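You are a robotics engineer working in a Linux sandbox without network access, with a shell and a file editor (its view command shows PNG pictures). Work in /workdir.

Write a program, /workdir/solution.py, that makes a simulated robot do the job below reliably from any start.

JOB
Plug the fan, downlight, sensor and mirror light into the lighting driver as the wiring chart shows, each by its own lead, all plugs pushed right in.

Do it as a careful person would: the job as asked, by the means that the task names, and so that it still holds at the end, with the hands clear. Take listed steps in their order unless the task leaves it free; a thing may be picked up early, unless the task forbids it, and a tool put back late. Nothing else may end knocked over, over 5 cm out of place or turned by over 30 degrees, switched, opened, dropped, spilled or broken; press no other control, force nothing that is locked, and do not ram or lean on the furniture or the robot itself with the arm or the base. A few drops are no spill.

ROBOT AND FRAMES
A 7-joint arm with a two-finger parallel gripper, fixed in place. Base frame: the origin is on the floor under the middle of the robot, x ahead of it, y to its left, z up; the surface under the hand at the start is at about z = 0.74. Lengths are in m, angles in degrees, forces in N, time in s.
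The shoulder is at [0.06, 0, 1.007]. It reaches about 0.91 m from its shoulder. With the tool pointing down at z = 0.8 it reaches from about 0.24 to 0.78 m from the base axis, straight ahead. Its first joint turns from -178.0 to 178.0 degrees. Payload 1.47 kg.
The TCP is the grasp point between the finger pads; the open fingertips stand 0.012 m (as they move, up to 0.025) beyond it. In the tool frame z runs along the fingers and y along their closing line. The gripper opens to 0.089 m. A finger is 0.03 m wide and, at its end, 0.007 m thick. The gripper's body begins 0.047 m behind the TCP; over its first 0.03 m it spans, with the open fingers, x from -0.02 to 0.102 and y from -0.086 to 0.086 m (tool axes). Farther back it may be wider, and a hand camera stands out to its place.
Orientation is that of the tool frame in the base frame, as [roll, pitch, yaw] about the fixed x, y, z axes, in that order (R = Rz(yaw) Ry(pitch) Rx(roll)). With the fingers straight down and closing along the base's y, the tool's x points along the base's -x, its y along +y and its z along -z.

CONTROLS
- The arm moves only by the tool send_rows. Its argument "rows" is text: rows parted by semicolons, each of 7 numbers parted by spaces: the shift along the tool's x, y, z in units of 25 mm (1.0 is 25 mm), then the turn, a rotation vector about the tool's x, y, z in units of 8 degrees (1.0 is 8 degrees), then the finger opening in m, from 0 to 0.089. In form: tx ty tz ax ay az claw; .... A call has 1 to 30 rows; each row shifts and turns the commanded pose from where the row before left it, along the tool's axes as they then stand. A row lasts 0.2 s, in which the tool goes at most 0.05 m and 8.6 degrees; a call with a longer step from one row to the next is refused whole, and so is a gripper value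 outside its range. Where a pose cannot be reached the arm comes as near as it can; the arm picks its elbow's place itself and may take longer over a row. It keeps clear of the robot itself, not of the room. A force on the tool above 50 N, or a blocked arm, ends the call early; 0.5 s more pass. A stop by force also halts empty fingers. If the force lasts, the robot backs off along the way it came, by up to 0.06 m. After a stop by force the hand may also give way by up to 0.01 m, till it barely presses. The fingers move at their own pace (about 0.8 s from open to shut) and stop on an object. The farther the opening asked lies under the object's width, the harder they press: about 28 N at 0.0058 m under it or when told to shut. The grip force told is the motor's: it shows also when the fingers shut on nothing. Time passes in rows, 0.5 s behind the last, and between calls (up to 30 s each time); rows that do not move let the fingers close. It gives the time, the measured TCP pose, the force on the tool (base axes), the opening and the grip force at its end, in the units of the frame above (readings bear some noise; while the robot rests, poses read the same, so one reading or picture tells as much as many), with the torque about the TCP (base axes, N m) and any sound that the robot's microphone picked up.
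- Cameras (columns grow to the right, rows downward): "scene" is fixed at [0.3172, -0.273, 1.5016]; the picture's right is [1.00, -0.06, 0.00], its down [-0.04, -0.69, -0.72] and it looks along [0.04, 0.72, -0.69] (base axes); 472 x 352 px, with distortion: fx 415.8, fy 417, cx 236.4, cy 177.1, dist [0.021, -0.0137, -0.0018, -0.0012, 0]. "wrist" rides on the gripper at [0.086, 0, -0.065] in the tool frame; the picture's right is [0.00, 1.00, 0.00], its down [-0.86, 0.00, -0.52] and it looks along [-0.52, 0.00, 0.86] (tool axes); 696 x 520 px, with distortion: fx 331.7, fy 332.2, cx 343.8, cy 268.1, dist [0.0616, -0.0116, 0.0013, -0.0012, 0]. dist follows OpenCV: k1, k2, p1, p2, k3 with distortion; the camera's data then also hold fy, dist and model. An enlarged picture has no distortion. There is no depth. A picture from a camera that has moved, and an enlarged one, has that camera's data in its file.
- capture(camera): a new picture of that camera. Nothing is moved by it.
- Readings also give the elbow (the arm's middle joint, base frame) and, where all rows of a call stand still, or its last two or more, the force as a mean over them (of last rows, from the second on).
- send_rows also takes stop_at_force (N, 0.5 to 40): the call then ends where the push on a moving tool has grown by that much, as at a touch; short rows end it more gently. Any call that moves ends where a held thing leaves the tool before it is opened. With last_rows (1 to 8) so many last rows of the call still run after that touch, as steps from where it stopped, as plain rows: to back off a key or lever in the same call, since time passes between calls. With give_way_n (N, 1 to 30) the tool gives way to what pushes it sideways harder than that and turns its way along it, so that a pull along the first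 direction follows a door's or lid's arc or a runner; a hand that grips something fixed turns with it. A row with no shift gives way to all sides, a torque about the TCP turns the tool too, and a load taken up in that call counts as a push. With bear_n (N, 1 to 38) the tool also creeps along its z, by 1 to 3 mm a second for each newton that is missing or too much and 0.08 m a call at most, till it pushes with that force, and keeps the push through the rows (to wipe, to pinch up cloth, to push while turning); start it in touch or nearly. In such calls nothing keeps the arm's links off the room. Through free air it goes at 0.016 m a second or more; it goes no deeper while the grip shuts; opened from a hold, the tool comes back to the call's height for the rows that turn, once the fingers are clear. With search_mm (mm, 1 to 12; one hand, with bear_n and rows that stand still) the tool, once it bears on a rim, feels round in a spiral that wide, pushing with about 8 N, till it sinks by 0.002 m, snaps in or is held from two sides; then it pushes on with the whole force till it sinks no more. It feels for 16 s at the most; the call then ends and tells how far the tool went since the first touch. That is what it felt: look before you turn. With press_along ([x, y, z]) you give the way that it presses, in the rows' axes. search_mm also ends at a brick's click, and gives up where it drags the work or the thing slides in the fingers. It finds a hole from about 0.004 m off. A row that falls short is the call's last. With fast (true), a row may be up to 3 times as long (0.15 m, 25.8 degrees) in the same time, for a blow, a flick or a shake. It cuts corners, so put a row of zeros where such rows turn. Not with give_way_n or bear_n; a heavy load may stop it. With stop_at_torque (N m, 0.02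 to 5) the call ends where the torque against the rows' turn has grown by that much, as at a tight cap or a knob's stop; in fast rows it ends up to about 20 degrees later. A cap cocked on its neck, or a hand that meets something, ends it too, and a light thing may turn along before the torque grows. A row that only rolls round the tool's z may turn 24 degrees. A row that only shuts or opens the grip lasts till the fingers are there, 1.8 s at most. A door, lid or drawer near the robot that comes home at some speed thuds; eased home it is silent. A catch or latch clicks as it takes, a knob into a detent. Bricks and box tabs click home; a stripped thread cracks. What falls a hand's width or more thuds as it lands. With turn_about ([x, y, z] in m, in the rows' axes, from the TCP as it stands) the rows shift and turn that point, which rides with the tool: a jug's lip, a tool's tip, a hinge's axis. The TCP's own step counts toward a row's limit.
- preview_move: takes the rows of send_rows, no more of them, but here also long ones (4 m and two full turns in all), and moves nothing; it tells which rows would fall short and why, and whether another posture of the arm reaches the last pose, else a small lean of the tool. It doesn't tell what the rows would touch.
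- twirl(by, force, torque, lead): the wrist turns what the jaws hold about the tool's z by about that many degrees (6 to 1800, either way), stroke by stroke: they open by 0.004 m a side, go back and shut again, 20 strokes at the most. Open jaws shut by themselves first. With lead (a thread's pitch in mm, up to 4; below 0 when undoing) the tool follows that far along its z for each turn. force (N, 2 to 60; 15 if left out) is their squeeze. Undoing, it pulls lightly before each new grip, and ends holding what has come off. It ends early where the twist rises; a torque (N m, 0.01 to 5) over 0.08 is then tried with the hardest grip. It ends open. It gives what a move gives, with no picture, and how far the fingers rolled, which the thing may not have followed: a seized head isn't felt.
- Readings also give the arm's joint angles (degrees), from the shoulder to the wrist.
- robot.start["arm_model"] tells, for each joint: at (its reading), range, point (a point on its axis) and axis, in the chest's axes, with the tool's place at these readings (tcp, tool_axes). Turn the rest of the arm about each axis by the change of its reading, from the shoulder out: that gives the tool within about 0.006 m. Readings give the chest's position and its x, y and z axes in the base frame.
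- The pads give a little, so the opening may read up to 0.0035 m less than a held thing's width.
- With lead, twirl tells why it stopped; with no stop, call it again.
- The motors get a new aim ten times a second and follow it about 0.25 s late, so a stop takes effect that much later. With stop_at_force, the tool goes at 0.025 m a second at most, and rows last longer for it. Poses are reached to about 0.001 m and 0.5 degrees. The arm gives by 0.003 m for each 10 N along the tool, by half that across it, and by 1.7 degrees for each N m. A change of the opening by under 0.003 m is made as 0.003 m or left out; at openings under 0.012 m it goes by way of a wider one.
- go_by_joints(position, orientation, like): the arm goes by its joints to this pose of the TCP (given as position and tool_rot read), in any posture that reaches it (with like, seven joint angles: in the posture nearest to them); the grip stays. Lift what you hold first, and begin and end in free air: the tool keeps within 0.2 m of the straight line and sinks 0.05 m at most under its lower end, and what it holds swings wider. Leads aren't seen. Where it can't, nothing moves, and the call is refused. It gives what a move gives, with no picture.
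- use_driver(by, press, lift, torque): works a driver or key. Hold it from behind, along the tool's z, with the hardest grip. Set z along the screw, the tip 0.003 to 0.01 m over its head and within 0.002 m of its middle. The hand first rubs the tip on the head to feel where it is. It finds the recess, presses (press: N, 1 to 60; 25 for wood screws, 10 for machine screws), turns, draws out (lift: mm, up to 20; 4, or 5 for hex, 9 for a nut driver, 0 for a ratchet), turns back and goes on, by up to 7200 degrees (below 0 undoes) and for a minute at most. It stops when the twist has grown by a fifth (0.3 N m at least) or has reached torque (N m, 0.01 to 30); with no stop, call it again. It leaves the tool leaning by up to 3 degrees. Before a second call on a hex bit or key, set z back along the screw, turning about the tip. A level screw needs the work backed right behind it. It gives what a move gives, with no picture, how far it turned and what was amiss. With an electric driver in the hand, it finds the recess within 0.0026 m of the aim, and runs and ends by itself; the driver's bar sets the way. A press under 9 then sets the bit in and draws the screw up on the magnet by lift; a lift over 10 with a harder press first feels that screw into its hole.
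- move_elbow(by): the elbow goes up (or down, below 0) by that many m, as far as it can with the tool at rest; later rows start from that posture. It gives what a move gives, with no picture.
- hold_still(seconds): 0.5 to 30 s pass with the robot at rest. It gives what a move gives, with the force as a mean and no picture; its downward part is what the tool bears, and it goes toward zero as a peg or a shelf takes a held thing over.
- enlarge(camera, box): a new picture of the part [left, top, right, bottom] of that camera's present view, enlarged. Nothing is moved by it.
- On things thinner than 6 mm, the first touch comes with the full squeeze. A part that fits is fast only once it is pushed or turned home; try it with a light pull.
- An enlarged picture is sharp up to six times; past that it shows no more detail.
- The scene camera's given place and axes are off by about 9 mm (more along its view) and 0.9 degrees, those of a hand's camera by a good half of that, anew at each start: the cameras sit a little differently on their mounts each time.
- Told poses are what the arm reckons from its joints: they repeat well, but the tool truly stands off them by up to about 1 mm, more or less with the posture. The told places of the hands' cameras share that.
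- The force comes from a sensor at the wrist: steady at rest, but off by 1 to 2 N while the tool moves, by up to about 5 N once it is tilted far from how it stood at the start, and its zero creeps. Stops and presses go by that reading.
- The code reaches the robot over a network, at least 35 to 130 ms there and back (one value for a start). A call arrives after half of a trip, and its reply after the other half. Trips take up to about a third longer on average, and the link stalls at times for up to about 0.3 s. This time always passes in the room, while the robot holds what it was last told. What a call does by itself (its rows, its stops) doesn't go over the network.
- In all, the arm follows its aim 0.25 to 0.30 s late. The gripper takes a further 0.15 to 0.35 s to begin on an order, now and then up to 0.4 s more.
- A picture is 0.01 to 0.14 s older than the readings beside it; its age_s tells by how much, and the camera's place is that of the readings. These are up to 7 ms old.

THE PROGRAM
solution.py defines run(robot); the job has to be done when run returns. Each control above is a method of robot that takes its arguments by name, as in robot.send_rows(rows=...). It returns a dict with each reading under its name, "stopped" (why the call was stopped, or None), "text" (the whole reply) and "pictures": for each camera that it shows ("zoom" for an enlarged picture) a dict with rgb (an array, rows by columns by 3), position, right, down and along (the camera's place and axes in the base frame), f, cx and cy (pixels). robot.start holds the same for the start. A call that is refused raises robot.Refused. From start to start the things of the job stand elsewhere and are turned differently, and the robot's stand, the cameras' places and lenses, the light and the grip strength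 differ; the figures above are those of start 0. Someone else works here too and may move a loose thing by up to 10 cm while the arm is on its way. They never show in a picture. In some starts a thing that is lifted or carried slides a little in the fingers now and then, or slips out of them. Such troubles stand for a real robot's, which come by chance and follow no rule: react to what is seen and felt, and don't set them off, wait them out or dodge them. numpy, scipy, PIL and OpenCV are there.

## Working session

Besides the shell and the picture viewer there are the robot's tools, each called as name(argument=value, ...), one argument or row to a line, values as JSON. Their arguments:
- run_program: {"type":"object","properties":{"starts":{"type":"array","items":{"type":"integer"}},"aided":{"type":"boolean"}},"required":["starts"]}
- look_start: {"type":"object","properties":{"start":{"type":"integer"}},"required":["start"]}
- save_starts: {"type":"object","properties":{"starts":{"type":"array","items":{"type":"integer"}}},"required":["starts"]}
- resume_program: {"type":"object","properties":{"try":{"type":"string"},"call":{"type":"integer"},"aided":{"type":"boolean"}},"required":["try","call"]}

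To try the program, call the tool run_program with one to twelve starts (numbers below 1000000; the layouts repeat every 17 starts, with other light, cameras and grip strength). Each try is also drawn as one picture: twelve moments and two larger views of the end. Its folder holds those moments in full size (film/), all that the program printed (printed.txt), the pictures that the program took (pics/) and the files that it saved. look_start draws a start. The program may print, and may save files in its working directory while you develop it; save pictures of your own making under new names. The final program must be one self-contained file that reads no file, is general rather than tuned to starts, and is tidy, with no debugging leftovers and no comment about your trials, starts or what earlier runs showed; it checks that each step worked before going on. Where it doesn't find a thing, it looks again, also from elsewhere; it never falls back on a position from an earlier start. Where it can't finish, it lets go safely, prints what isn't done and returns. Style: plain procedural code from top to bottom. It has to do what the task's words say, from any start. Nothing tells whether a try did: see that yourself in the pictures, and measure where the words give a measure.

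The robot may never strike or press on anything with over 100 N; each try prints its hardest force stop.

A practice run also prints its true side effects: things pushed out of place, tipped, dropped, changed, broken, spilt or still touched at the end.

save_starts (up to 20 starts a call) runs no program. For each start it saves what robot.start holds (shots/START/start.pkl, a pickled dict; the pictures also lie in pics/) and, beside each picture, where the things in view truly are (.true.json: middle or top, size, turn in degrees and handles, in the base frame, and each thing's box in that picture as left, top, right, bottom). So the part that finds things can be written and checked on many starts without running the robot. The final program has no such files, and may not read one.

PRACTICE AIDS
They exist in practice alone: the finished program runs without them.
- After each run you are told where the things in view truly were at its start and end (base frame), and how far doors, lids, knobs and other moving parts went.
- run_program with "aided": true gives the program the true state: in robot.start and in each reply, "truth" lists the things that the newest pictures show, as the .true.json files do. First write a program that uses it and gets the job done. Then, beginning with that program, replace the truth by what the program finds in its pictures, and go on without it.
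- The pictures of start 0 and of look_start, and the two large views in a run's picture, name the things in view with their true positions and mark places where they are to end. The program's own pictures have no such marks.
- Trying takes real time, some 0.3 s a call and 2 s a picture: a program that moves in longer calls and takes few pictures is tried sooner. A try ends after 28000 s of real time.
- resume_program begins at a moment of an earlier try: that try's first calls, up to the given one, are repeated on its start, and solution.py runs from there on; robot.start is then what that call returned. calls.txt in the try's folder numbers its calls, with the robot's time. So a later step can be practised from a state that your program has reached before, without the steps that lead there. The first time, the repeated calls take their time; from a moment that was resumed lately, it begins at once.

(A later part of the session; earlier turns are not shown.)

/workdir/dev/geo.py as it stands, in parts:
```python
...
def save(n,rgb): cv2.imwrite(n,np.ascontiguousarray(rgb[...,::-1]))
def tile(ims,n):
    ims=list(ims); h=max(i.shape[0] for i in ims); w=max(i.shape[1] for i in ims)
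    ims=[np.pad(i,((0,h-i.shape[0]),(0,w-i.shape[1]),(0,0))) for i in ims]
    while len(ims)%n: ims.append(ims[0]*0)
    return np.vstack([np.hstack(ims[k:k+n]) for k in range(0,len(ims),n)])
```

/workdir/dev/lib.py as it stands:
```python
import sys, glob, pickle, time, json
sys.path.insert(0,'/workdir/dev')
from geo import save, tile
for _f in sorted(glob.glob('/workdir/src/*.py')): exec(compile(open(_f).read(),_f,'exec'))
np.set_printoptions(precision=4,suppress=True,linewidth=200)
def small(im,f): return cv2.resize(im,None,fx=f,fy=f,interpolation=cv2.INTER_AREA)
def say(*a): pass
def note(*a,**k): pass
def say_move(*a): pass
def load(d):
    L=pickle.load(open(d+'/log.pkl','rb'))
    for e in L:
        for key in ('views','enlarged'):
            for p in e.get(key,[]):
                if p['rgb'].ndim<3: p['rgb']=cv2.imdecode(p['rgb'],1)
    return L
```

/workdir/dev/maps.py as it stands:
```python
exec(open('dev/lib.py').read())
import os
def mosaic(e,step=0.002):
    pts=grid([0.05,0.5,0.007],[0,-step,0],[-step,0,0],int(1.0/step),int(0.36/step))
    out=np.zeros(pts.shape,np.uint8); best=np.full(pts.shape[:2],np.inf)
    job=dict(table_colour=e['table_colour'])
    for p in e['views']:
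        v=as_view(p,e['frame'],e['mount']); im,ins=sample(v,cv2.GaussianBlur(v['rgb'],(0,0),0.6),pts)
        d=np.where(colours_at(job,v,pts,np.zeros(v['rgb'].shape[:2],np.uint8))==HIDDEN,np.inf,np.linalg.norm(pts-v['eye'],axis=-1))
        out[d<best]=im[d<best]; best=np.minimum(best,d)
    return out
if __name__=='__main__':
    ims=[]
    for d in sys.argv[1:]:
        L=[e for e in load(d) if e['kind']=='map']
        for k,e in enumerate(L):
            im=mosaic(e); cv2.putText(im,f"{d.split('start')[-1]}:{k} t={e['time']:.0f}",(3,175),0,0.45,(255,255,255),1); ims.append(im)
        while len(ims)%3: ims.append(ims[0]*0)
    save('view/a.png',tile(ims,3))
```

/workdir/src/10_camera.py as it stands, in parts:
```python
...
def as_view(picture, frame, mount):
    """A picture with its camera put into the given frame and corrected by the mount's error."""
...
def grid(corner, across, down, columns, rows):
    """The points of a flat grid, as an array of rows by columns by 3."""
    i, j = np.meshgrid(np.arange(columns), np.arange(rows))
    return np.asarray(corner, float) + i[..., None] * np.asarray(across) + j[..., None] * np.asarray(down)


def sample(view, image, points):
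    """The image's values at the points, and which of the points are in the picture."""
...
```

View /workdir/view/a.png

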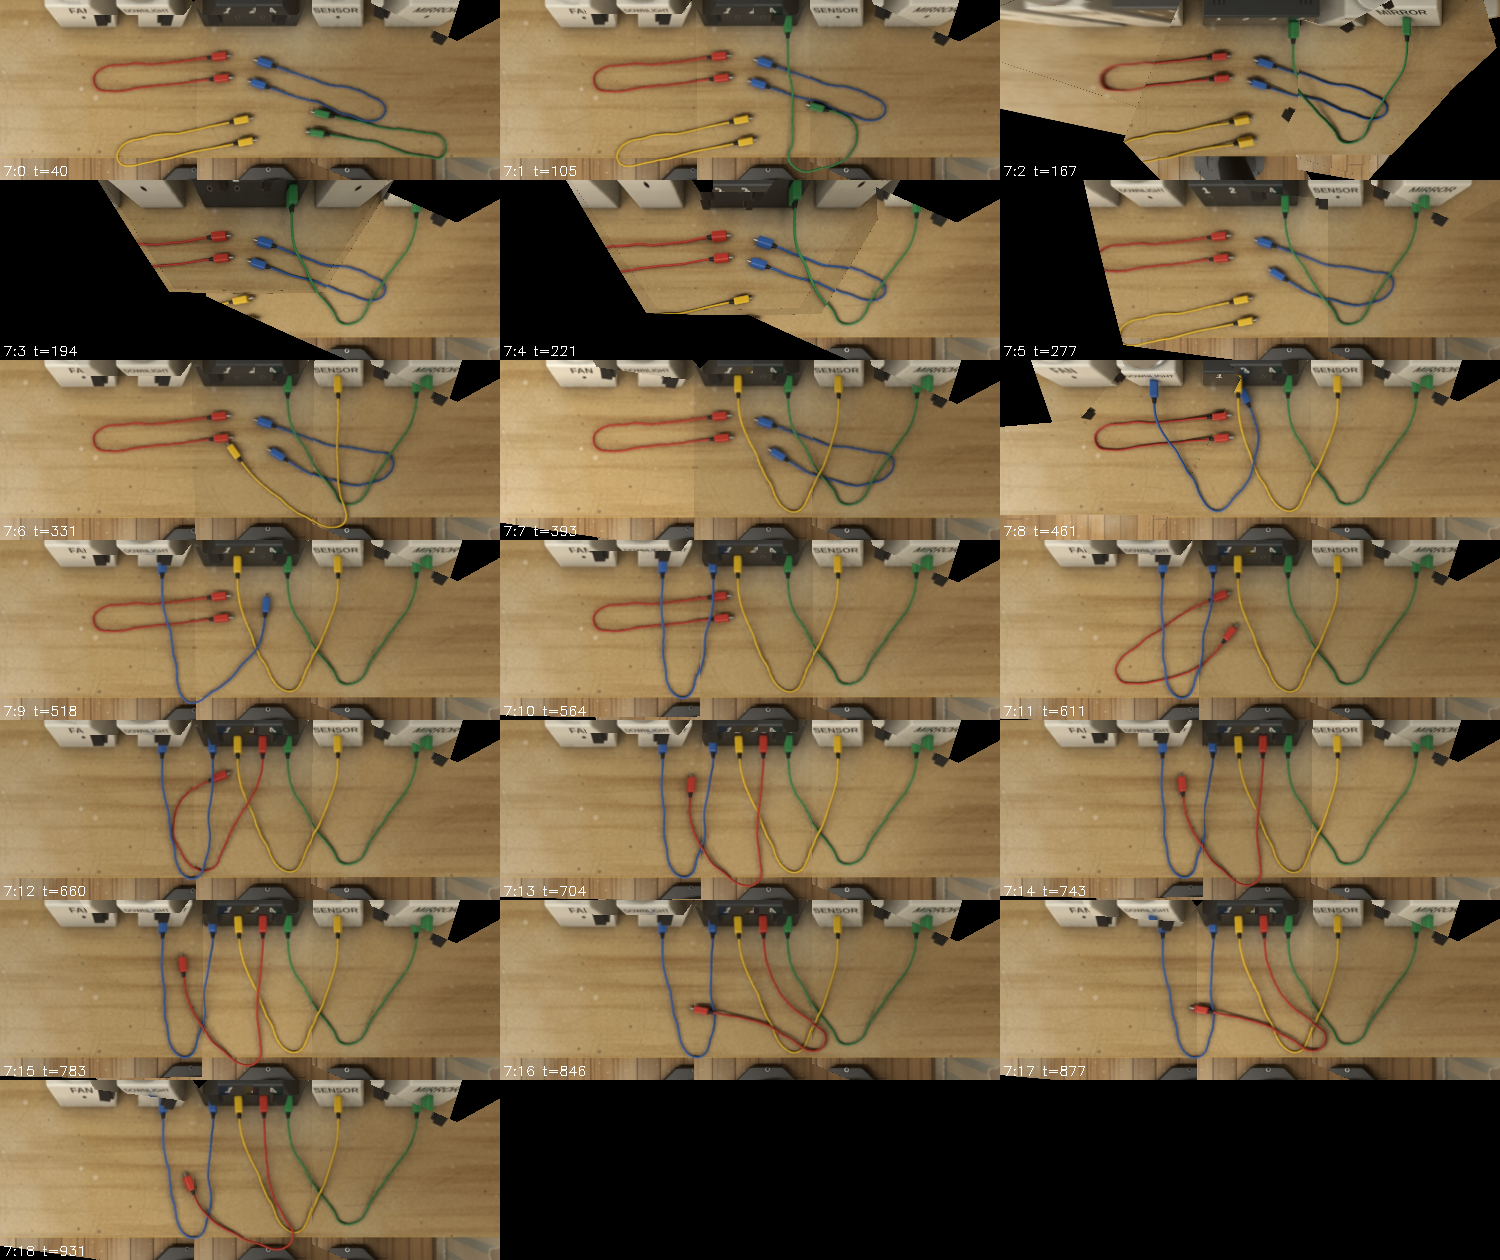

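```bash
cd /workdir; for s in 8 16; do echo "== $s"; cut -c1-170 runs/014_start$s/log.txt | grep -v "press\|touch \[\|raw\|239.9  300\|239.8  300" | head -70; done
```

```text
== 8
red t 56.8 [-130.   19.    7.] -> -0.023 failures 0
   plug in [-72.8   0.    2. ] turn=-180 lean=0 roll=0 back=7 opening=24 floor=1 socket_roll=0 beyond=6 touch=0
   grip True short 0.9 width 0.014 28.0
   MOVE t 113.6 [ -61.3 -160.5  134.7] [-11.    6.1   0. ] got [ -60.2 -103.5  137.1] [-11.8   7.8  -0.8] [-0.1  0.   0. ] 0.0239 [-137.6  -11.9  175.2  120.2   -0.6   40
red t 115.2 [-42.7 -42.5   7. ] -> 0.325 failures 0
   plug in [-75.1   0.    3.1] turn=0 lean=0 roll=15 back=7 opening=20 floor=1 socket_roll=0 beyond=1.66 touch=0.144
   grip False short 26.7 width 0.02 0.1
   not picked, share 0.85
   MOVE t 140.0 [ -61.1 -160.7  134.7] [-11.    6.1   0. ] got [ -60.4 -103.3  137.2] [-11.6   7.9  -0.5] [-0.2  0.  -0.4] 0.0239 [-137.1  -11.8  174.6  120.3    0.    40
red t 141.8 [-42.4 -42.7   7. ] -> 0.325 failures 1
   plug in [-75.    0.    3.5] turn=0 lean=0 roll=15 back=7 opening=20 floor=1 socket_roll=0 beyond=1.66 touch=0.536
   grip False short 24.4 width 0.0195 0.0
   not picked, share 0.8667
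   MOVE t 167.3 [ -61.1 -160.9  134.7] [-11.1   6.1   0. ] got [ -60.5 -107.4  137.9] [-11.6   8.   -0.7] [-0.3  0.1  0. ] 0.0239 [-138.5  -11.8  175.6  120.3   -0.5   40
red t 169.6 [-42.4 -42.9   7. ] -> 0.325 failures 2
   shift turn=0 lean=0 roll=10 back=-5 opening=19 floor=1 beyond=3.18 touch=0.283 to [-82.4 -50.8  28.5] [-75.1   0.   10. ]
   grip True short 1.1 width 0.014 27.1
   MOVE t 214.0 [ -97.3 -170.8  134.1] [-12.1   5.7   0. ] got [ -95.  -112.4  136.9] [-12.9   7.7  -0.6] [ 0.1 -0.1 -0.1] 0.0239 [-139.6   -6.3  175.6  127.6   -1.    38
red t 216.3 [-77.9 -51.2   7. ] -> 0.325 failures 0
   plug in [-86.5   0.    1.7] turn=0 lean=0 roll=0 back=7 opening=24 floor=1 socket_roll=0 beyond=6 touch=0
   grip True short 0.7 width 0.014 27.8
   MOVE t 272.8 [-136.5 -284.4  126.3] [-23.7   0.8   0. ] got [-141.9 -282.9  264.5] [-35.6  -8.5  -0. ] [-0.2  0.2 -0.1] 0.0239 [-160.7  -12.9  175.2   93.4    1.8   82
blue t 276.8 [-106.7 -149.     7. ] -> 0.18 failures 0
   plug in [79.7  0.  -0.4] turn=-360 lean=0 roll=0 back=7 opening=24 floor=4.8 socket_roll=0 beyond=2.2 touch=0.0458
   grip True short 1.0 width 0.014 28.3
   MOVE t 340.8 [-127.2  239.8  299.8] [  0.  -10.9   0. ] got [-124.5  239.3  297.4] [ -6.4 -10.8  -0.4] [-0.2  0.2 -0.2] 0.0239 [ -83.3  -94.5   27.5   75.3  123.9  157
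   MOVE t 341.8 [-127.5   -6.8  299.8] [ -5.2 -10.9   0. ] got [-124.5  239.3  297.3] [ -6.6 -10.8  -0.3] [ 0.   0.2 -0.2] 0.0239 [ -83.3  -94.5   27.6   75.3  123.9  157
   MOVE t 342.9 [-142.9 -284.6  299.5] [-37.9 -11.2   0. ] got [-124.5  239.3  297.3] [ -6.6 -10.8  -0.3] [-0.1  0.2 -0.1] 0.0239 [ -83.3  -94.5   27.6   75.4  123.9  157
doubted [  0.1 179.8  36. ]
   MOVE t 344.4 [-181.9   13.9  146.1] [-14.   12.9   0. ] got [-124.5  239.3  297.3] [ -6.6 -10.8  -0.3] [-0.1  0.2 -0.1] 0.0239 [ -83.3  -94.5   27.6   75.4  123.9  157
   MOVE t 345.5 [-188.6 -184.4  132.9] [-14.   5.   0.] got [-124.5  239.3  297.3] [ -6.6 -10.8  -0.3] [ 0.1  0.2 -0.2] 0.0239 [ -83.3  -94.5   27.6   75.4  123.9  157.4 
   MOVE t 346.7 [-98.7 -79.4 148.5] [-14. -12.   0.] got [-124.5  237.9  296.1] [ -6.6 -10.8  -0.3] [-0.1  0.2 -0.1] 0.0239 [ -83.4  -94.7   27.6   75.7  123.8  157.5 -17
green t 346.7 [-167.9  -62.     7. ] -> -0.069 failures 0
   MOVE t 349.2 [-197.1  -45.6  147.2] [-20.9  13.6   0. ] got [-124.5  237.9  296.2] [ -6.6 -10.8  -0.3] [ 0.   0.3 -0.1] 0.0239 [ -83.4  -94.7   27.6   75.7  123.8  157
   MOVE t 350.4 [-207.2 -241.8  127.9] [-20.9   1.8   0. ] got [-124.5  237.9  296.2] [ -6.6 -10.8  -0.3] [-0.1  0.3  0. ] 0.0239 [ -83.4  -94.7   27.6   75.7  123.8  157
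   MOVE t 351.6 [-113.4 -135.6  148.5] [-20.9 -12.    0. ] got [-124.5  237.9  296.2] [ -6.6 -10.8  -0.3] [-0.1  0.3  0.1] 0.0239 [ -83.4  -94.7   27.6   75.7  123.8  157
   drag [-180. -110.    3.] 0.048 None 0
   MOVE t 353.1 [-127.2  239.8  299.8] [  0.  -10.9   0. ] got [-124.5  237.9  296.2] [ -6.6 -10.8  -0.3] [-0.1  0.3  0.1] 0.0239 [ -83.4  -94.7   27.6   75.7  123.8  157
   MOVE t 354.1 [-127.5   -6.8  299.8] [ -5.2 -10.9   0. ] got [-124.5  237.9  296.2] [ -6.6 -10.8  -0.3] [-0.1  0.3  0. ] 0.0239 [ -83.4  -94.7   27.6   75.7  123.8  157
   MOVE t 355.1 [-142.9 -284.6  299.5] [-37.9 -11.2   0. ] got [-124.5  237.9  296.2] [ -6.6 -10.8  -0.3] [0.  0.3 0. ] 0.0239 [ -83.4  -94.7   27.6   75.7  123.8  157.5 
   MOVE t 356.5 [-181.4   14.   146.1] [-14.   12.9   0. ] got [-124.5  237.9  296.2] [ -6.6 -10.8  -0.3] [-0.1  0.3  0.1] 0.0239 [ -83.4  -94.7   27.6   75.7  123.8  157
   MOVE t 357.7 [-188.2 -184.3  132.9] [-14.   5.   0.] got [-124.5  237.9  296.2] [ -6.6 -10.8  -0.3] [-0.1  0.3  0.1] 0.0239 [ -83.4  -94.7   27.6   75.7  123.8  157.5 
   MOVE t 358.9 [-98.3 -79.3 148.5] [-14. -12.   0.] got [-124.5  237.9  296.2] [ -6.6 -10.8  -0.3] [-0.1  0.3  0.1] 0.0239 [ -83.4  -94.7   27.6   75.7  123.8  157.5 -17
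green t 358.9 [-167.4  -61.8    7. ] -> -0.069 failures 2
   shift turn=-360 lean=0 roll=0 back=4 opening=24 floor=1 beyond=6 touch=0 to [-124.3   -3.2   23.8] [-257.7    0.     0. ]
   not picked, share 0.0
   MOVE t 381.0 [-127.2  239.8  299.8] [  0.  -10.9   0. ] got [-129.1  233.2  296.8] [ -9.7 -10.4  -0.2] [-0.2  0.2  0.1] 0.0239 [ -82.   -95.3   28.5   78.4  120.5  157
   MOVE t 382.0 [-127.5   -6.8  299.8] [ -5.2 -10.9   0. ] got [-129.1  233.5  296.7] [ -9.7 -10.4  -0.1] [-0.2  0.3 -0.1] 0.0239 [ -81.9  -95.3   28.5   78.4  120.5  157
   MOVE t 383.1 [-142.9 -284.6  299.5] [-37.9 -11.2   0. ] got [-129.1  231.9  296.8] [ -9.7 -10.4  -0.1] [-0.2  0.3 -0.1] 0.0239 [ -82.   -95.3   28.5   78.5  120.4  157
   MOVE t 384.4 [-181.8   14.   146.1] [-14.   12.9   0. ] got [-129.1  232.   296.8] [ -9.7 -10.4  -0.1] [-0.2  0.4  0. ] 0.0239 [ -82.   -95.3   28.5   78.5  120.4  157
   MOVE t 385.6 [-188.6 -184.3  132.9] [-14.   5.   0.] got [-129.1  232.   296.8] [ -9.7 -10.4  -0.1] [-0.3  0.3  0. ] 0.0239 [ -82.   -95.3   28.5   78.5  120.4  157.5 
   MOVE t 386.8 [-98.7 -79.3 148.5] [-14. -12.   0.] got [-129.1  232.   296.8] [ -9.7 -10.4  -0.1] [-0.3  0.4 -0.1] 0.0239 [ -82.   -95.3   28.5   78.5  120.4  157.5 -17
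green t 386.8 [-167.8  -61.9    7. ] -> -0.069 failures 3
   MOVE t 389.2 [-127.2  239.8  299.8] [  0.  -10.9   0. ] got [-129.1  232.   296.8] [ -9.7 -10.4  -0.1] [-0.2  0.4  0. ] 0.0239 [ -82.   -95.3   28.5   78.5  120.4  157
   MOVE t 390.2 [-127.5   -6.8  299.8] [ -5.2 -10.9   0. ] got [-129.1  232.   296.8] [ -9.7 -10.4  -0.1] [-0.3  0.5 -0.1] 0.0239 [ -82.   -95.3   28.5   78.5  120.4  157
   MOVE t 391.2 [-142.9 -284.6  299.5] [-37.9 -11.2   0. ] got [-129.1  232.   296.8] [ -9.7 -10.4  -0.1] [-0.1  0.4 -0.1] 0.0239 [ -82.   -95.3   28.5   78.5  120.4  157
   MOVE t 392.7 [-181.9   14.1  146.1] [-14.   12.9   0. ] got [-129.1  232.   296.8] [ -9.7 -10.4  -0.1] [-0.3  0.4 -0.1] 0.0239 [ -82.   -95.3   28.5   78.5  120.4  157
   MOVE t 393.9 [-188.7 -184.2  132.9] [-14.   5.   0.] got [-129.1  232.   296.8] [ -9.7 -10.4  -0.1] [-0.3  0.4 -0.1] 0.0239 [ -82.   -95.3   28.5   78.5  120.4  157.5 
   MOVE t 395.0 [-98.8 -79.2 148.5] [-14. -12.   0.] got [-129.1  232.   296.8] [ -9.7 -10.4  -0.1] [-0.2  0.5 -0.1] 0.0239 [ -82.   -95.3   28.5   78.5  120.4  157.5 -17
green t 395.0 [-167.9  -61.7    7. ] -> -0.069 failures 5
   MOVE t 397.1 [-200.1  -60.4  147.6] [-22.6  13.8   0. ] got [-129.1  232.   296.8] [ -9.7 -10.4  -0.1] [-0.3  0.4 -0.1] 0.0239 [ -82.   -95.3   28.5   78.5  120.4  157
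   MOVE t 398.3 [-210.9 -255.9  126.7] [-22.6   1.1   0. ] got [-129.1  232.   296.8] [ -9.7 -10.4  -0.1] [-0.3  0.4  0. ] 0.0239 [ -82.   -95.3   28.5   78.5  120.4  157
   MOVE t 399.4 [-116.2 -149.5  148.5] [-22.6 -12.    0. ] got [-129.1  232.   296.8] [ -9.7 -10.4  -0.1] [-0.3  0.5  0. ] 0.0239 [ -82.   -95.3   28.5   78.5  120.4  157
   drag [-182. -122.    3.] 0.066 None 0
   MOVE t 401.1 [-127.2  239.8  299.8] [  0.  -10.9   0. ] got [-129.1  232.   296.8] [ -9.7 -10.4  -0.1] [-0.2  0.4 -0.1] 0.0239 [ -82.   -95.3   28.5   78.5  120.4  157
   MOVE t 402.1 [-127.5   -6.8  299.8] [ -5.2 -10.9   0. ] got [-129.1  232.   296.8] [ -9.7 -10.4  -0.1] [-0.3  0.4 -0.1] 0.0239 [ -82.   -95.3   28.5   78.5  120.4  157
   MOVE t 403.1 [-142.9 -284.6  299.5] [-37.9 -11.2   0. ] got [-129.1  232.   296.8] [ -9.7 -10.4  -0.1] [-0.1  0.5 -0.1] 0.0239 [ -82.   -95.3   28.5   78.5  120.4  157
   MOVE t 406.2 [-25.9 279.6 146. ] [ 0.  12.9  0. ] got [-45.8 272.1 175.6] [-1.7  7.8 -0.1] [-0.4  0.3 -0.3] 0.0239 [ -76.9 -115.8   31.1   89.7  132.1  132.6 -174.9] c
   MOVE t 407.4 [-25.9  79.6 146. ] [ 0.  12.9  0. ] got [-44.8 269.8 175.9] [-1.7  7.8 -0.1] [-0.4  0.2 -0.3] 0.0239 [ -77.1 -115.8   31.1   89.8  132.1  132.6 -175.1] c
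blue t 409.8 [-14.9 179.8  36. ] -> 0.18 failures 0
== 16
red t 47.3 [-82.7  94.5   7. ] -> -0.023 failures 0
   plug in [-66.    0.   -0.2] turn=0 lean=0 roll=0 back=12 opening=20 floor=1 socket_roll=0 beyond=6 touch=0.368
   grip True short 1.5 width 0.0141 27.3
red t 96.4 [-39.8 110.2   7. ] -> 0.325 failures 0
   plug in [-75.8   0.    2. ] turn=0 lean=0 roll=15 back=7 opening=24 floor=1 socket_roll=0 beyond=1.12 touch=0
   grip True short 0.7 width 0.0153 26.9
blue t 147.8 [-50.7 -75.4   7. ] -> 0.18 failures 0
   plug in [72.   0.  -2.2] turn=-360 lean=0 roll=-8 back=7 opening=24 floor=1 socket_roll=0 beyond=3.39 touch=0
   grip True short 0.7 width 0.0141 27.2
blue t 218.4 [ -1.8 119.5   7. ] -> 0.069 failures 0
blue t 234.1 [ -2.2 120.4   7. ] -> 0.069 failures 1
blue t 250.2 [ -1.8 119.8   7. ] -> 0.069 failures 2
green t 265.2 [-231.2  -64.9    7. ] -> -0.069 failures 0
green t 270.7 [-203.3  -46.8    7. ] -> -0.326 failures 0
   shift turn=-360 lean=0 roll=0 back=-5 opening=24 floor=1 beyond=6 touch=0 to [-203.  -56.   26.] [-232.6    0.     0. ]
   grip False short 8.5 width 0.024 0.0
   not picked, share 0.7667
green t 301.6 [-231.5  -65.1    7. ] -> -0.069 failures 1
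green t 307.7 [-203.8  -46.6    7. ] -> -0.326 failures 0
   shift turn=-360 lean=0 roll=0 back=-5 opening=24 floor=1 beyond=6 touch=0 to [-203.  -56.   26.] [-232.7    0.     0. ]
   grip False short 8.3 width 0.024 0.0
   not picked, share 0.7667
green t 339.9 [-231.9  -65.1    7. ] -> -0.069 failures 2
green t 346.9 [-203.8  -46.4    7. ] -> -0.326 failures 0
   shift turn=-360 lean=0 roll=0 back=-5 opening=24 floor=1 beyond=6 touch=0 to [-203.  -56.   26.] [-232.6    0.     0. ]
   grip False short 8.0 width 0.024 0.0
   not picked, share 0.7667
green t 378.9 [-231.3  -64.7    7. ] -> -0.069 failures 3
green t 384.6 [-205.   -45.7    7. ] -> -0.326 failures 0
   shift turn=-180 lean=0 roll=20 back=-5 opening=24 floor=1 beyond=-0.53 touch=0.0726 to [-193.8  -37.1   31. ] [-67.8   0.  -20. ]
   grip False short 1.7 width 0.0 21.6
   MOVE t 398.8 [-204.9  -16.1   83.6] [ -7.7   0.2 -19.8] got [-206.   -18.    79.6] [ -7.7   0.2 -19.8] [ 1.4 -0.2  0.6] 0.024 [101.6 -49.9 -73.9 154.  -60.6  80.4 -98.
   not picked, share 0.9167
green t 412.9 [-231.8  -63.5    7. ] -> -0.069 failures 3
green t 418.4 [-205.4  -47.8    7. ] -> -0.326 failures 1
   shift turn=-360 lean=0 roll=0 back=22 opening=24 floor=1 beyond=6 touch=0.677 to [-189.8  -64.5   26. ] [-242.4    0.     0. ]
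   grip False short 2.0 width 0.0033 27.4
   not picked, share 0.6833
green t 450.7 [-230.5  -69.     7. ] -> -0.069 failures 3
green t 456.1 [-224.7  -40.3    7. ] -> -0.326 failures 0
   plug in [176.    0.   -1.7] turn=-360 lean=0 roll=0 back=3 opening=20 floor=1 socket_roll=0 beyond=6 touch=0.145
   grip False short 5.6 width 0.0204 0.1
   not picked, share 0.7833
yellow t 488.0 [-135.2  -25.4    7. ] -> -0.18 failures 0
yellow t 493.6 [-92.   -5.7   7. ] -> 0.023 failures 0
   shift turn=0 lean=0 roll=10 back=4 opening=24 floor=4.8 beyond=-1.12 touch=0.311 to [-175.1   -3.2   32.7] [-16.4   0.   10. ]
   grip True short 0.2 width 0.0147 27.3
yellow t 533.3 [-166.    -0.2    7. ] -> -0.18 failures 0
   plug in [-30.5   0.   -1.8] turn=0 lean=0 roll=0 back=7 opening=24 floor=1 socket_roll=0 beyond=6 touch=0
   grip True short 0.7 width 0.0141 26.9
yellow t 585.0 [-89.7 -11.1   7. ] -> 0.023 failures 0
yellow t 598.4 [-89.2 -11.1   7. ] -> 0.023 failures 1
blue t 612.0 [ -1.9 120.4   7. ] -> 0.069 failures 3
   drag [-150.   -8.    3.] 0.282 [-148.5    0.3    5. ] 12
   drag turn=0 lean=0 roll=0 back=0 opening=20 floor=-2 beyond=6 touch=0 to [-251.1  454.2   26. ] [-53.2   0.    0. ]
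   grip True short 1.5 width 0.0033 26.8
   MOVE t 645.4 [-251.1  454.2   46. ] [-53.2   0.    0. ] got [-209.7  276.6   46.4] [-74.    0.2   0.2] [ 3.1 -2.   0.5] 0.0033 [ 74.4  14.5 -18.8 133.5   8.   33.  -56
   MOVE t 652.8 [-208.   275.3   76.2] [-74.1  -0.    0.2] got [-211.6  276.7   75.3] [-73.7  -0.    0.2] [ 0.4 -0.9  0.4] 0.024 [ 74.   10.1 -18.6 133.1   5.1  37.3 -54.
   MOVE t 653.8 [-211.6  276.7  150. ] [-73.7  -0.    0.2] got [-206.8  271.7  146.9] [-74.5   0.5   0. ] [ 8.  -5.9 -4.4] 0.0252 [ 73.3   1.5 -18.8 129.3   0.   49.6 -51
doubted [ -0.1 180.2  36.1]
   MOVE t 665.1 [-103.4   52.4  140.9] [0.  9.7 0. ] got [-105.2   52.4  137.2] [ 0.1  9.6 -0.4] [ 0.2 -0.1  0.4] 0.024 [  56.4  -15.9  -34.   149.2  -21.6   37.2 -140.8]
yellow t 669.1 [-89.5 152.5   7. ] -> 0.023 failures 0
   plug in [ 54.4  -5.2 -11.8] turn=-360 lean=0 roll=8 back=7 opening=24 floor=4.8 socket_roll=0 beyond=2.19 touch=0
   grip True short 1.5 width 0.0147 26.7
real 1035 maps 19
```

```bash
cd /workdir; python3 dev/maps.py runs/014_start16; cp view/a.png view/b.png; python3 dev/maps.py runs/014_start4; python3 - <<'E'
import pickle
s=pickle.load(open('shots/0/start.pkl','rb'))
m=s['arm_model']
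for k,v in m.items(): print(k,v)
E
```

```text
at [71.1, -13.04, -0.68, 124.49, -0.17, 68.55, -109.53]
range [[-175.0, 175.0], [-116.0, 118.0], [-175.0, 175.0], [-3.0, 181.0], [-175.0, 175.0], [-95.0, 178.0], [-175.0, 175.0]]
point [[0.06, 0.0, 0.0], [0.06, 0.0, 0.0], [0.0386, -0.0626, 0.2854], [0.0557, -0.0144, 0.2973], [0.1719, 0.3127, 0.2442], [0.1719, 0.3127, 0.2442], [0.1972, 0.3844, 0.1472]]
axis [[0.0, 0.0, 1.0], [-0.9461, 0.324, 0.0], [-0.0731, -0.2135, 0.9742], [-0.9422, 0.3349, 0.0027], [0.3108, 0.8773, -0.3656], [-0.9426, 0.3339, -0.0001], [0.0001, -0.0001, -1.0]]
slides [False, False, False, False, False, False, False]
tcp [0.1973, 0.3844, -0.0026]
tool_axes [[-1.0, -0.0004, -0.0001], [-0.0004, 1.0, -0.0001], [0.0001, -0.0001, -1.0]]
```

View /workdir/view/b.png

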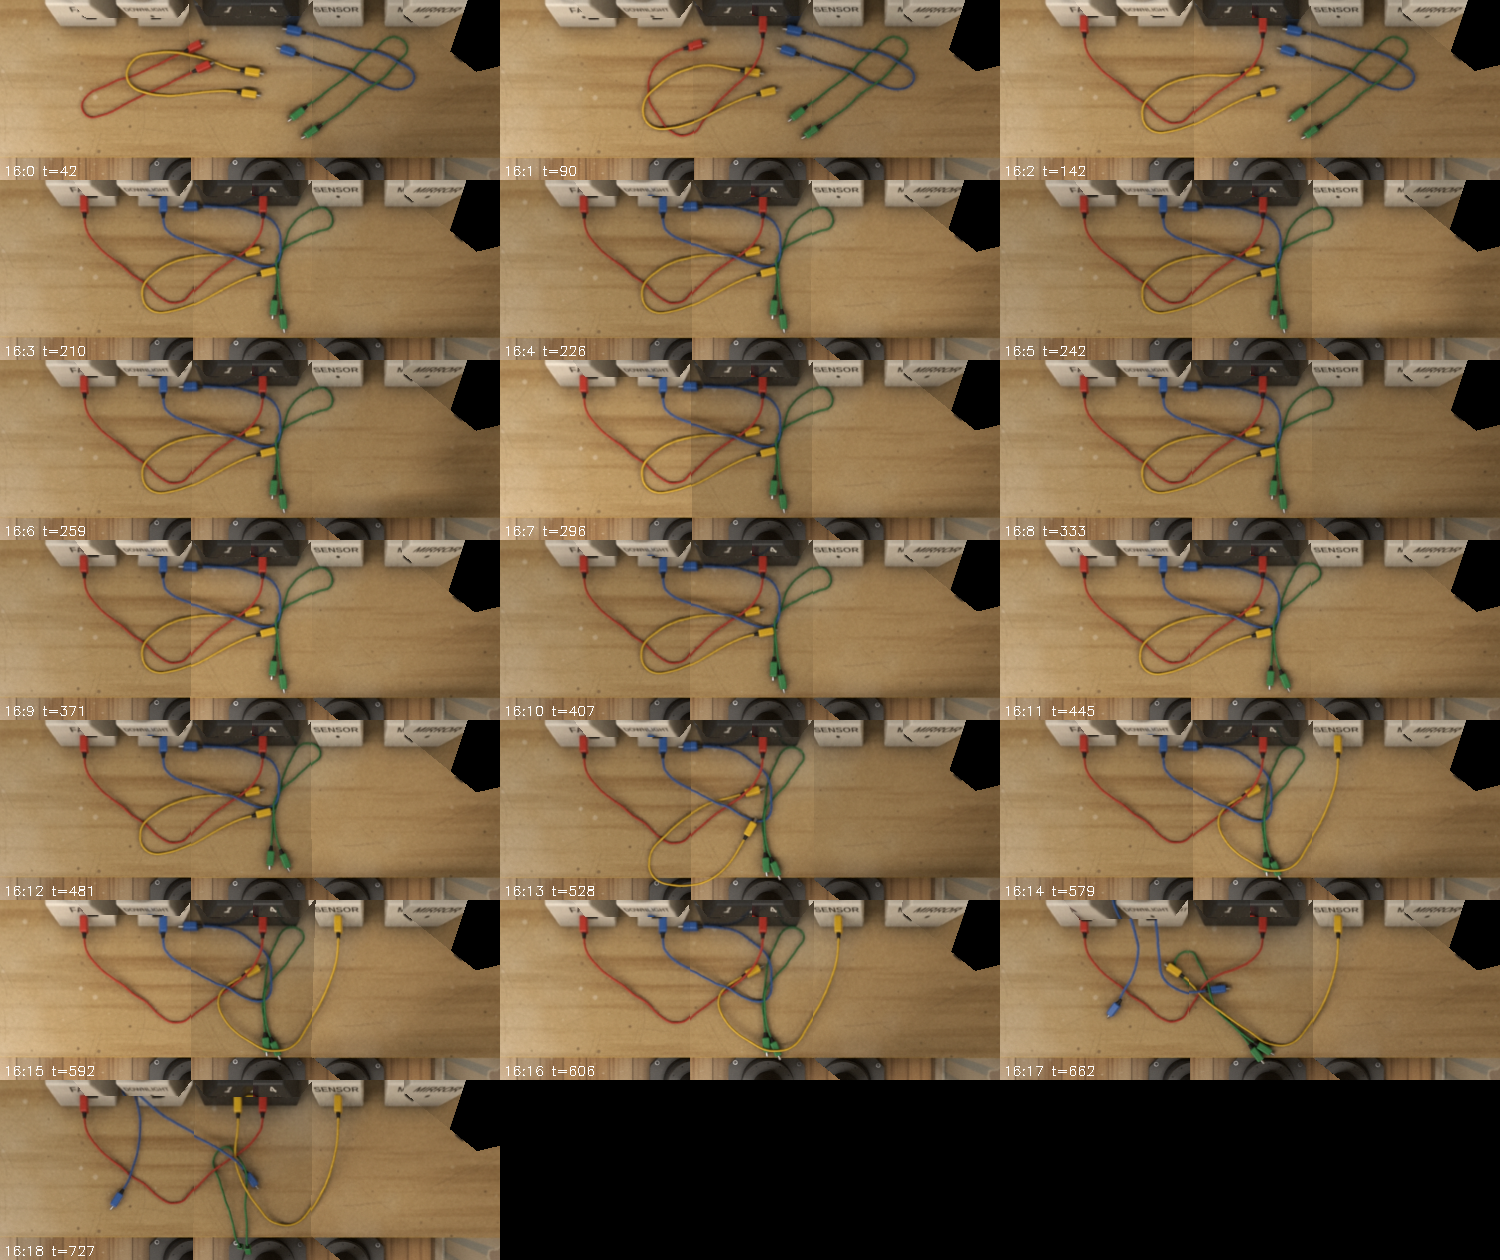

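View /workdir/view/a.png

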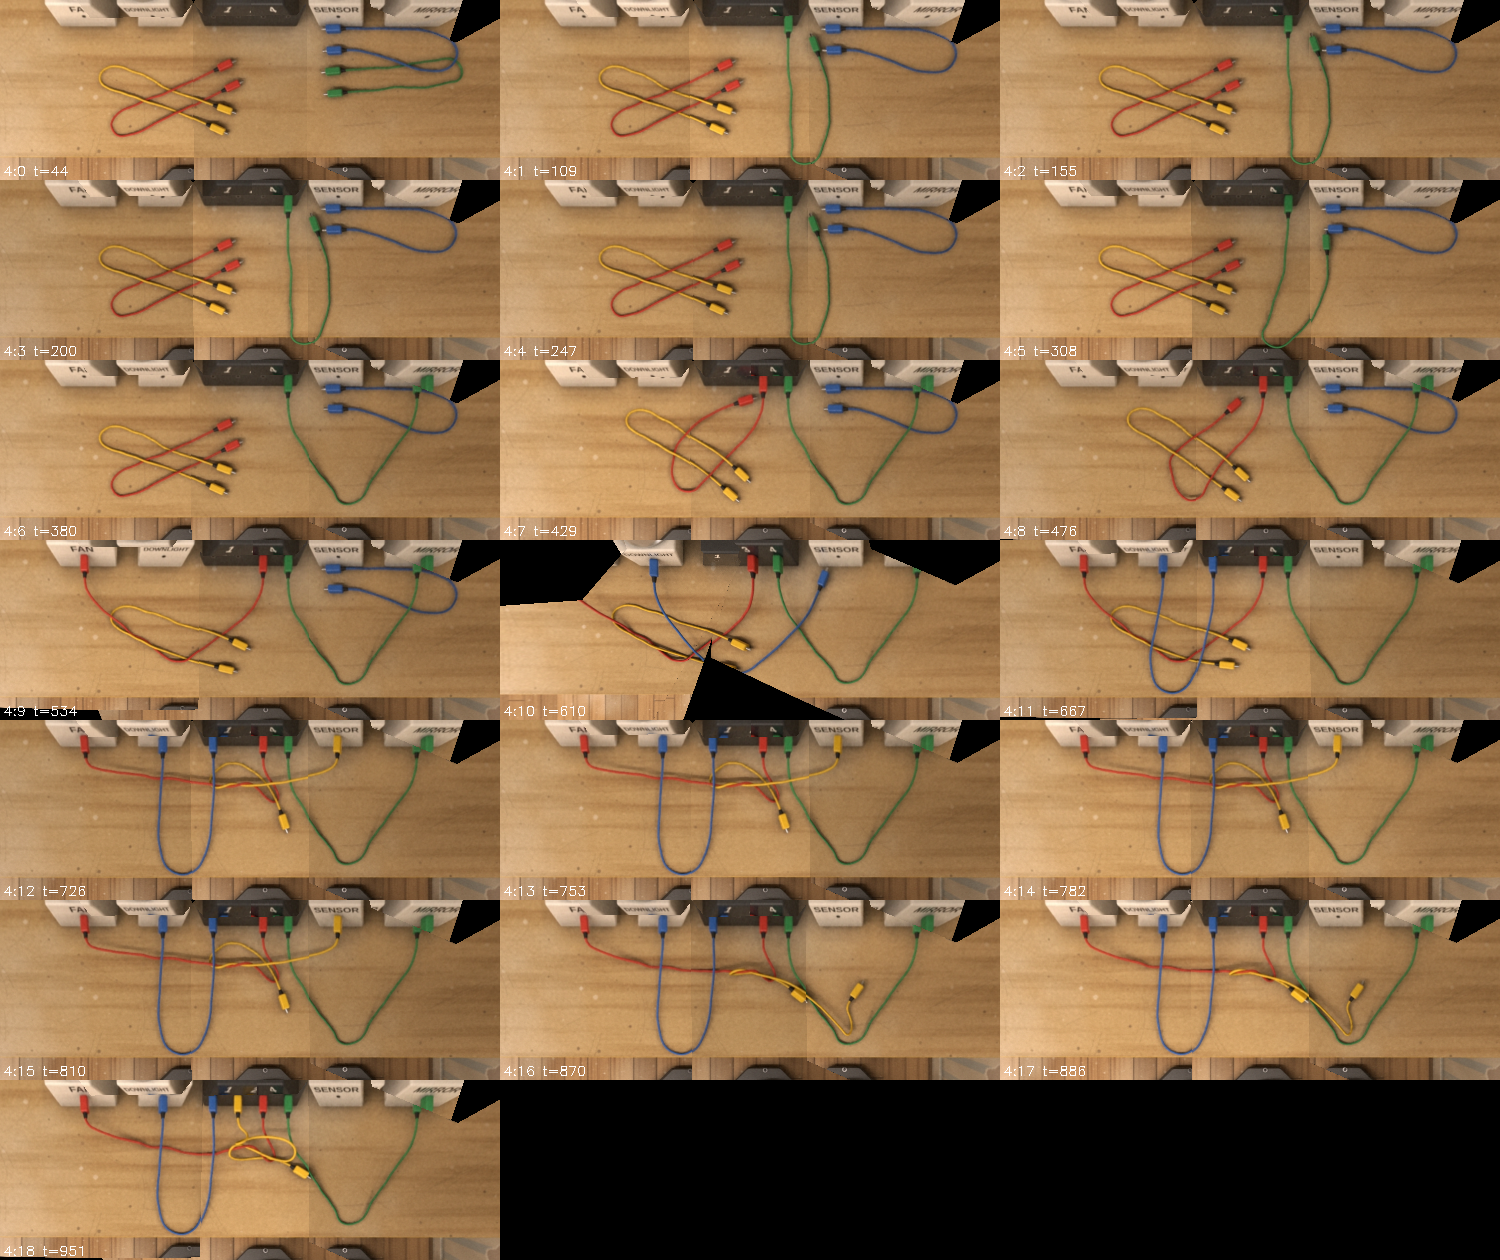

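```bash
cd /workdir; cat dev/t_layouts.py; python3 -c "import mujoco" ; nproc; free -g | head -2; python3 -c "import numba"; which gcc g++ cc; cat src/45_survey.py
```

```text
exec(open('dev/lib.py').read())
ims=[]
for s in range(17):
    st=pickle.load(open(f'shots/{s}/start.pkl','rb'))
    fr=None
    for p in st['pictures'].values():
        fr=fr or driver_frame(as_view(p,BASE_FRAME,np.zeros(6)))
    v=as_view(st['pictures']['scene'],fr,np.zeros(6))
    step=0.0016
    im,ins=sample(v,v['rgb'],grid([0.06,0.42,0.003],[0,-step,0],[-step,0,0],int(0.84/step),int(0.37/step)))
    im=im.copy()
    th={}
    for cam in ('scene','wrist'):
        for t in json.load(open(f'shots/{s}/pics/000_{cam}.true.json'))['things']:
            th[(t['name'],tuple(t['centre']))]=t
    def px(P):
        q=(np.array(P)-fr[0])@fr[1]; return (int((0.42-q[1])/step),int((0.06-q[0])/step))
    for t in th.values():
        if 'plug' in t['name']:
            cv2.circle(im,px(t['centre']),3,dict(blue=(0,0,255),red=(255,0,0),green=(0,255,0),yellow=(255,255,0))[t['name'].split()[0]],-1)
    cv2.putText(im,str(s),(5,20),0,0.7,(255,255,255),2)
    ims.append(im)
save('view/top.png',tile(ims,3))
2
               total        used        free      shared  buff/cache   available
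Mem:               3           0           3           0           0           3
def read_chart(job):
    """The chart's rows, seen from over the driver or else from beside it."""
    for y, heading in ((0.0, -10.0), (0.12, -25.0), (-0.12, 5.0), (0.12, 0.0), (-0.12, -25.0)):
        rows = chart_rows(job, look_from(job, (-0.08 - abs(y) / 2, y, 0.36), (heading, 33.0, 0.0)))
        wiring = rows and match_chart(job, rows)
        if wiring:
            return wiring
    return None


def survey(job):
    """Find the driver, measure the eight sockets and the hand camera's mount. Tells whether all were found."""
    if not find_driver(job):
        return False
    view = look_from(job, (-0.16, 0.0, 0.34), (-10.0, 0.0, 0.0))
    job["frame"] = driver_frame(as_view(view["told"], BASE_FRAME, job["mount"])) or job["frame"]
    view = as_view(view["told"], job["frame"], job["mount"])
    tint, inside = sample(view, chroma(view["rgb"]), grid([-0.04, 0.25, 0], [0, -0.005, 0], [-0.005, 0, 0], 100, 30))
    job["table_colour"] = np.median(tint[inside], 0)
    pictures = []
    for shift in (0.0, 0.04, -0.04):
        for x, y, z, heading, pitch in SOCKET_VIEWS:
            pictures.append(look_from(job, (x, y + shift, z), (heading, pitch, 0.0))["told"])
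        for with_ports in (False, True):
            groups = gather_holes(job, pictures, with_ports)
            error = calibrate(job, groups) if len(groups) >= 3 else np.inf
        if error < 1.0 and [s["is_port"] for s in job["sockets"]].count(True) == 4 and len(job["sockets"]) == 8:
            return True
    return FalseTraceback (most recent call last):
  File "<string>", line 1, in <module>
    import numba
ModuleNotFoundError: No module named 'numba'
which: no gcc in (/usr/local/sbin:/usr/local/bin:/usr/sbin:/usr/bin:/sbin:/bin)
which: no g++ in (/usr/local/sbin:/usr/local/bin:/usr/sbin:/usr/bin:/sbin:/bin)
which: no cc in (/usr/local/sbin:/usr/local/bin:/usr/sbin:/usr/bin:/sbin:/bin)
```

View /workdir/view/top.png

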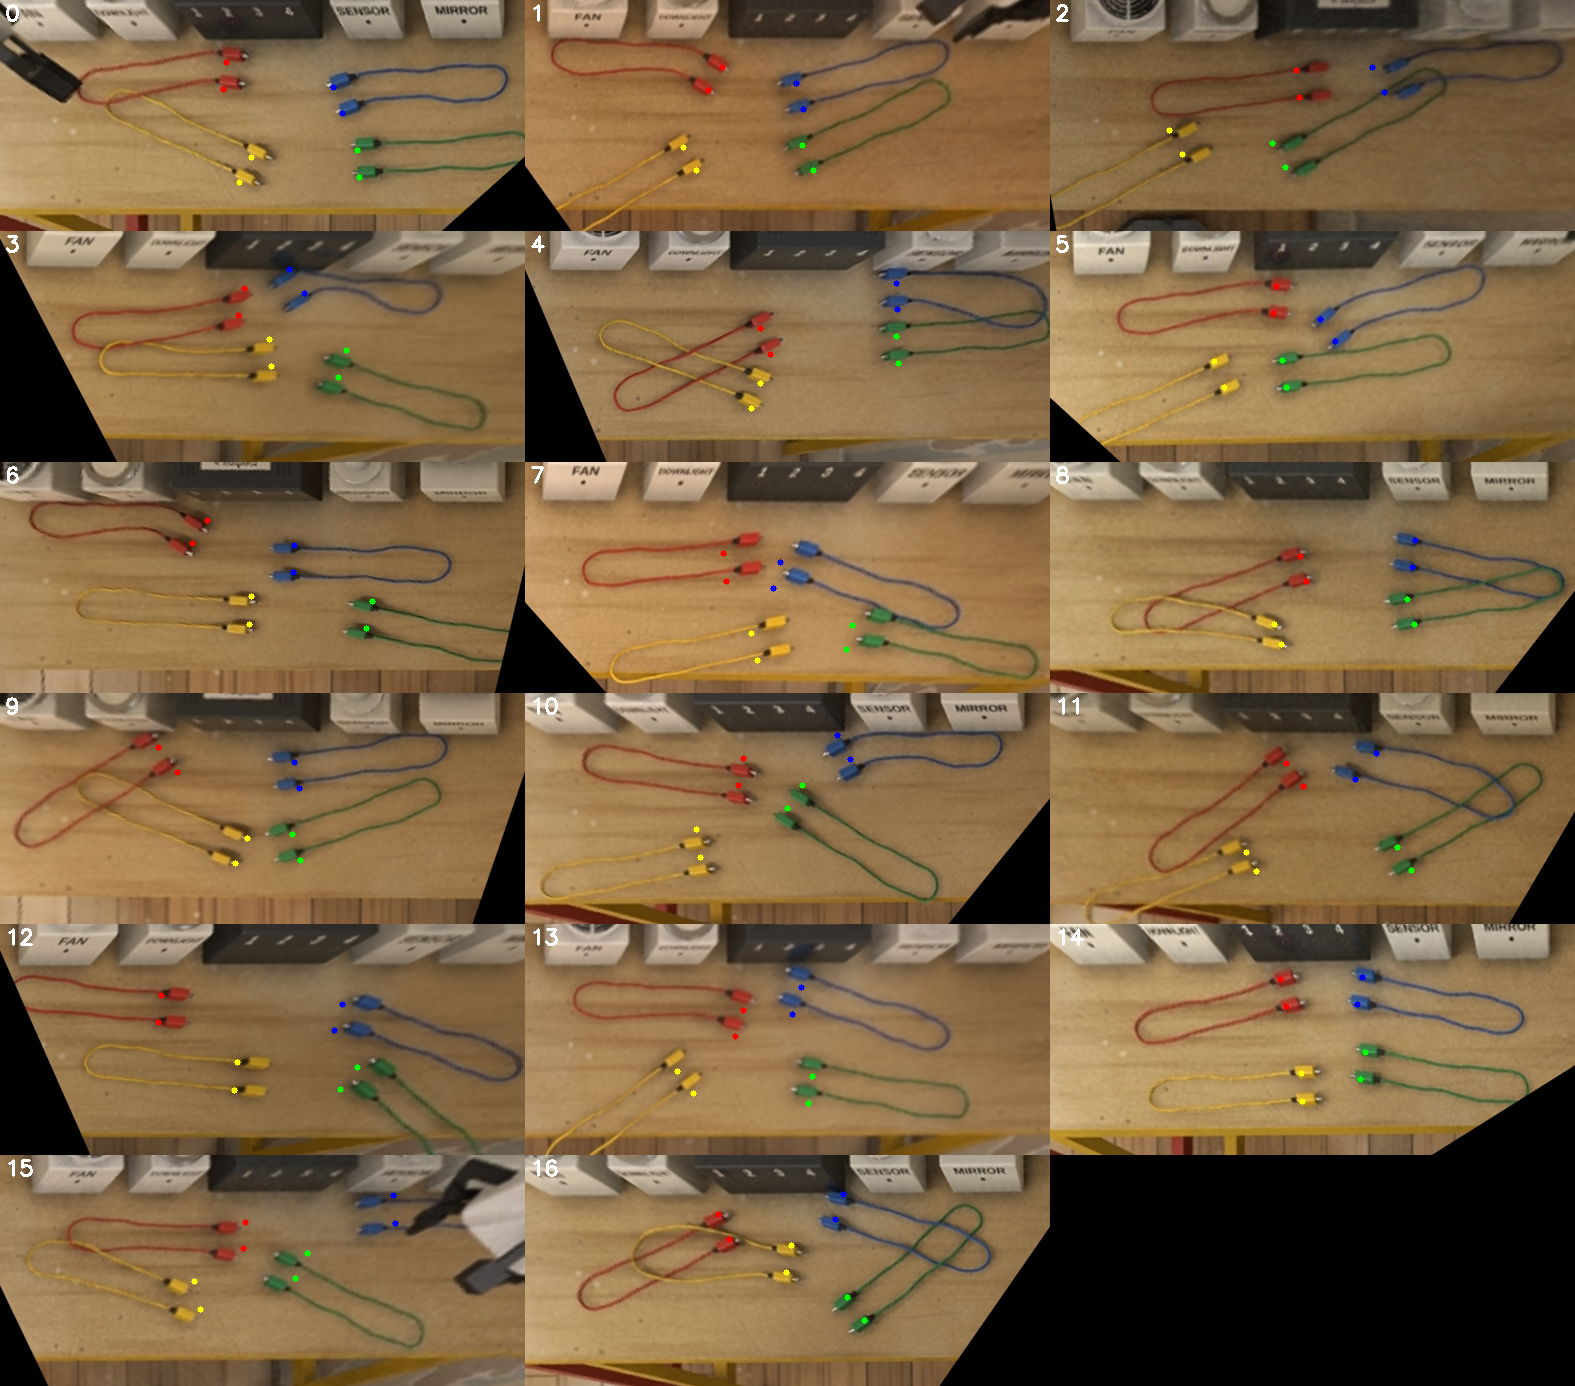

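```bash
cd /workdir; python3 -c "import mujoco; print(mujoco.__version__)"; cat > dev/t_cross.py <<'E'
exec(open('dev/lib.py').read())
ims=[]
for d,k,(x,y) in (('runs/014_start16',0,(-0.07,-0.27)),('runs/014_start16',0,(-0.09,0.16)),('runs/014_start4',0,(-0.12,0.2)),('runs/014_start4',0,(-0.07,-0.36)),('runs/014_start8',0,(-0.16,0.22)),('runs/014_start8',0,(-0.13,-0.33))):
    e=[e for e in load(d) if e['kind']=='map'][k]
    vs=[as_view(p,e['frame'],e['mount']) for p in e['views']]
    v=min(vs,key=lambda v:np.linalg.norm(v['eye']-[x,y,0]))
    s=0.0004
    im,_=sample(v,v['rgb'],grid([x+0.075,y+0.1,0.003],[0,-s,0],[-s,0,0],500,375)); ims.append(im)
save('view/a.png',tile(ims,3))
E
python3 dev/t_cross.py
```

```text
3.10.0
```

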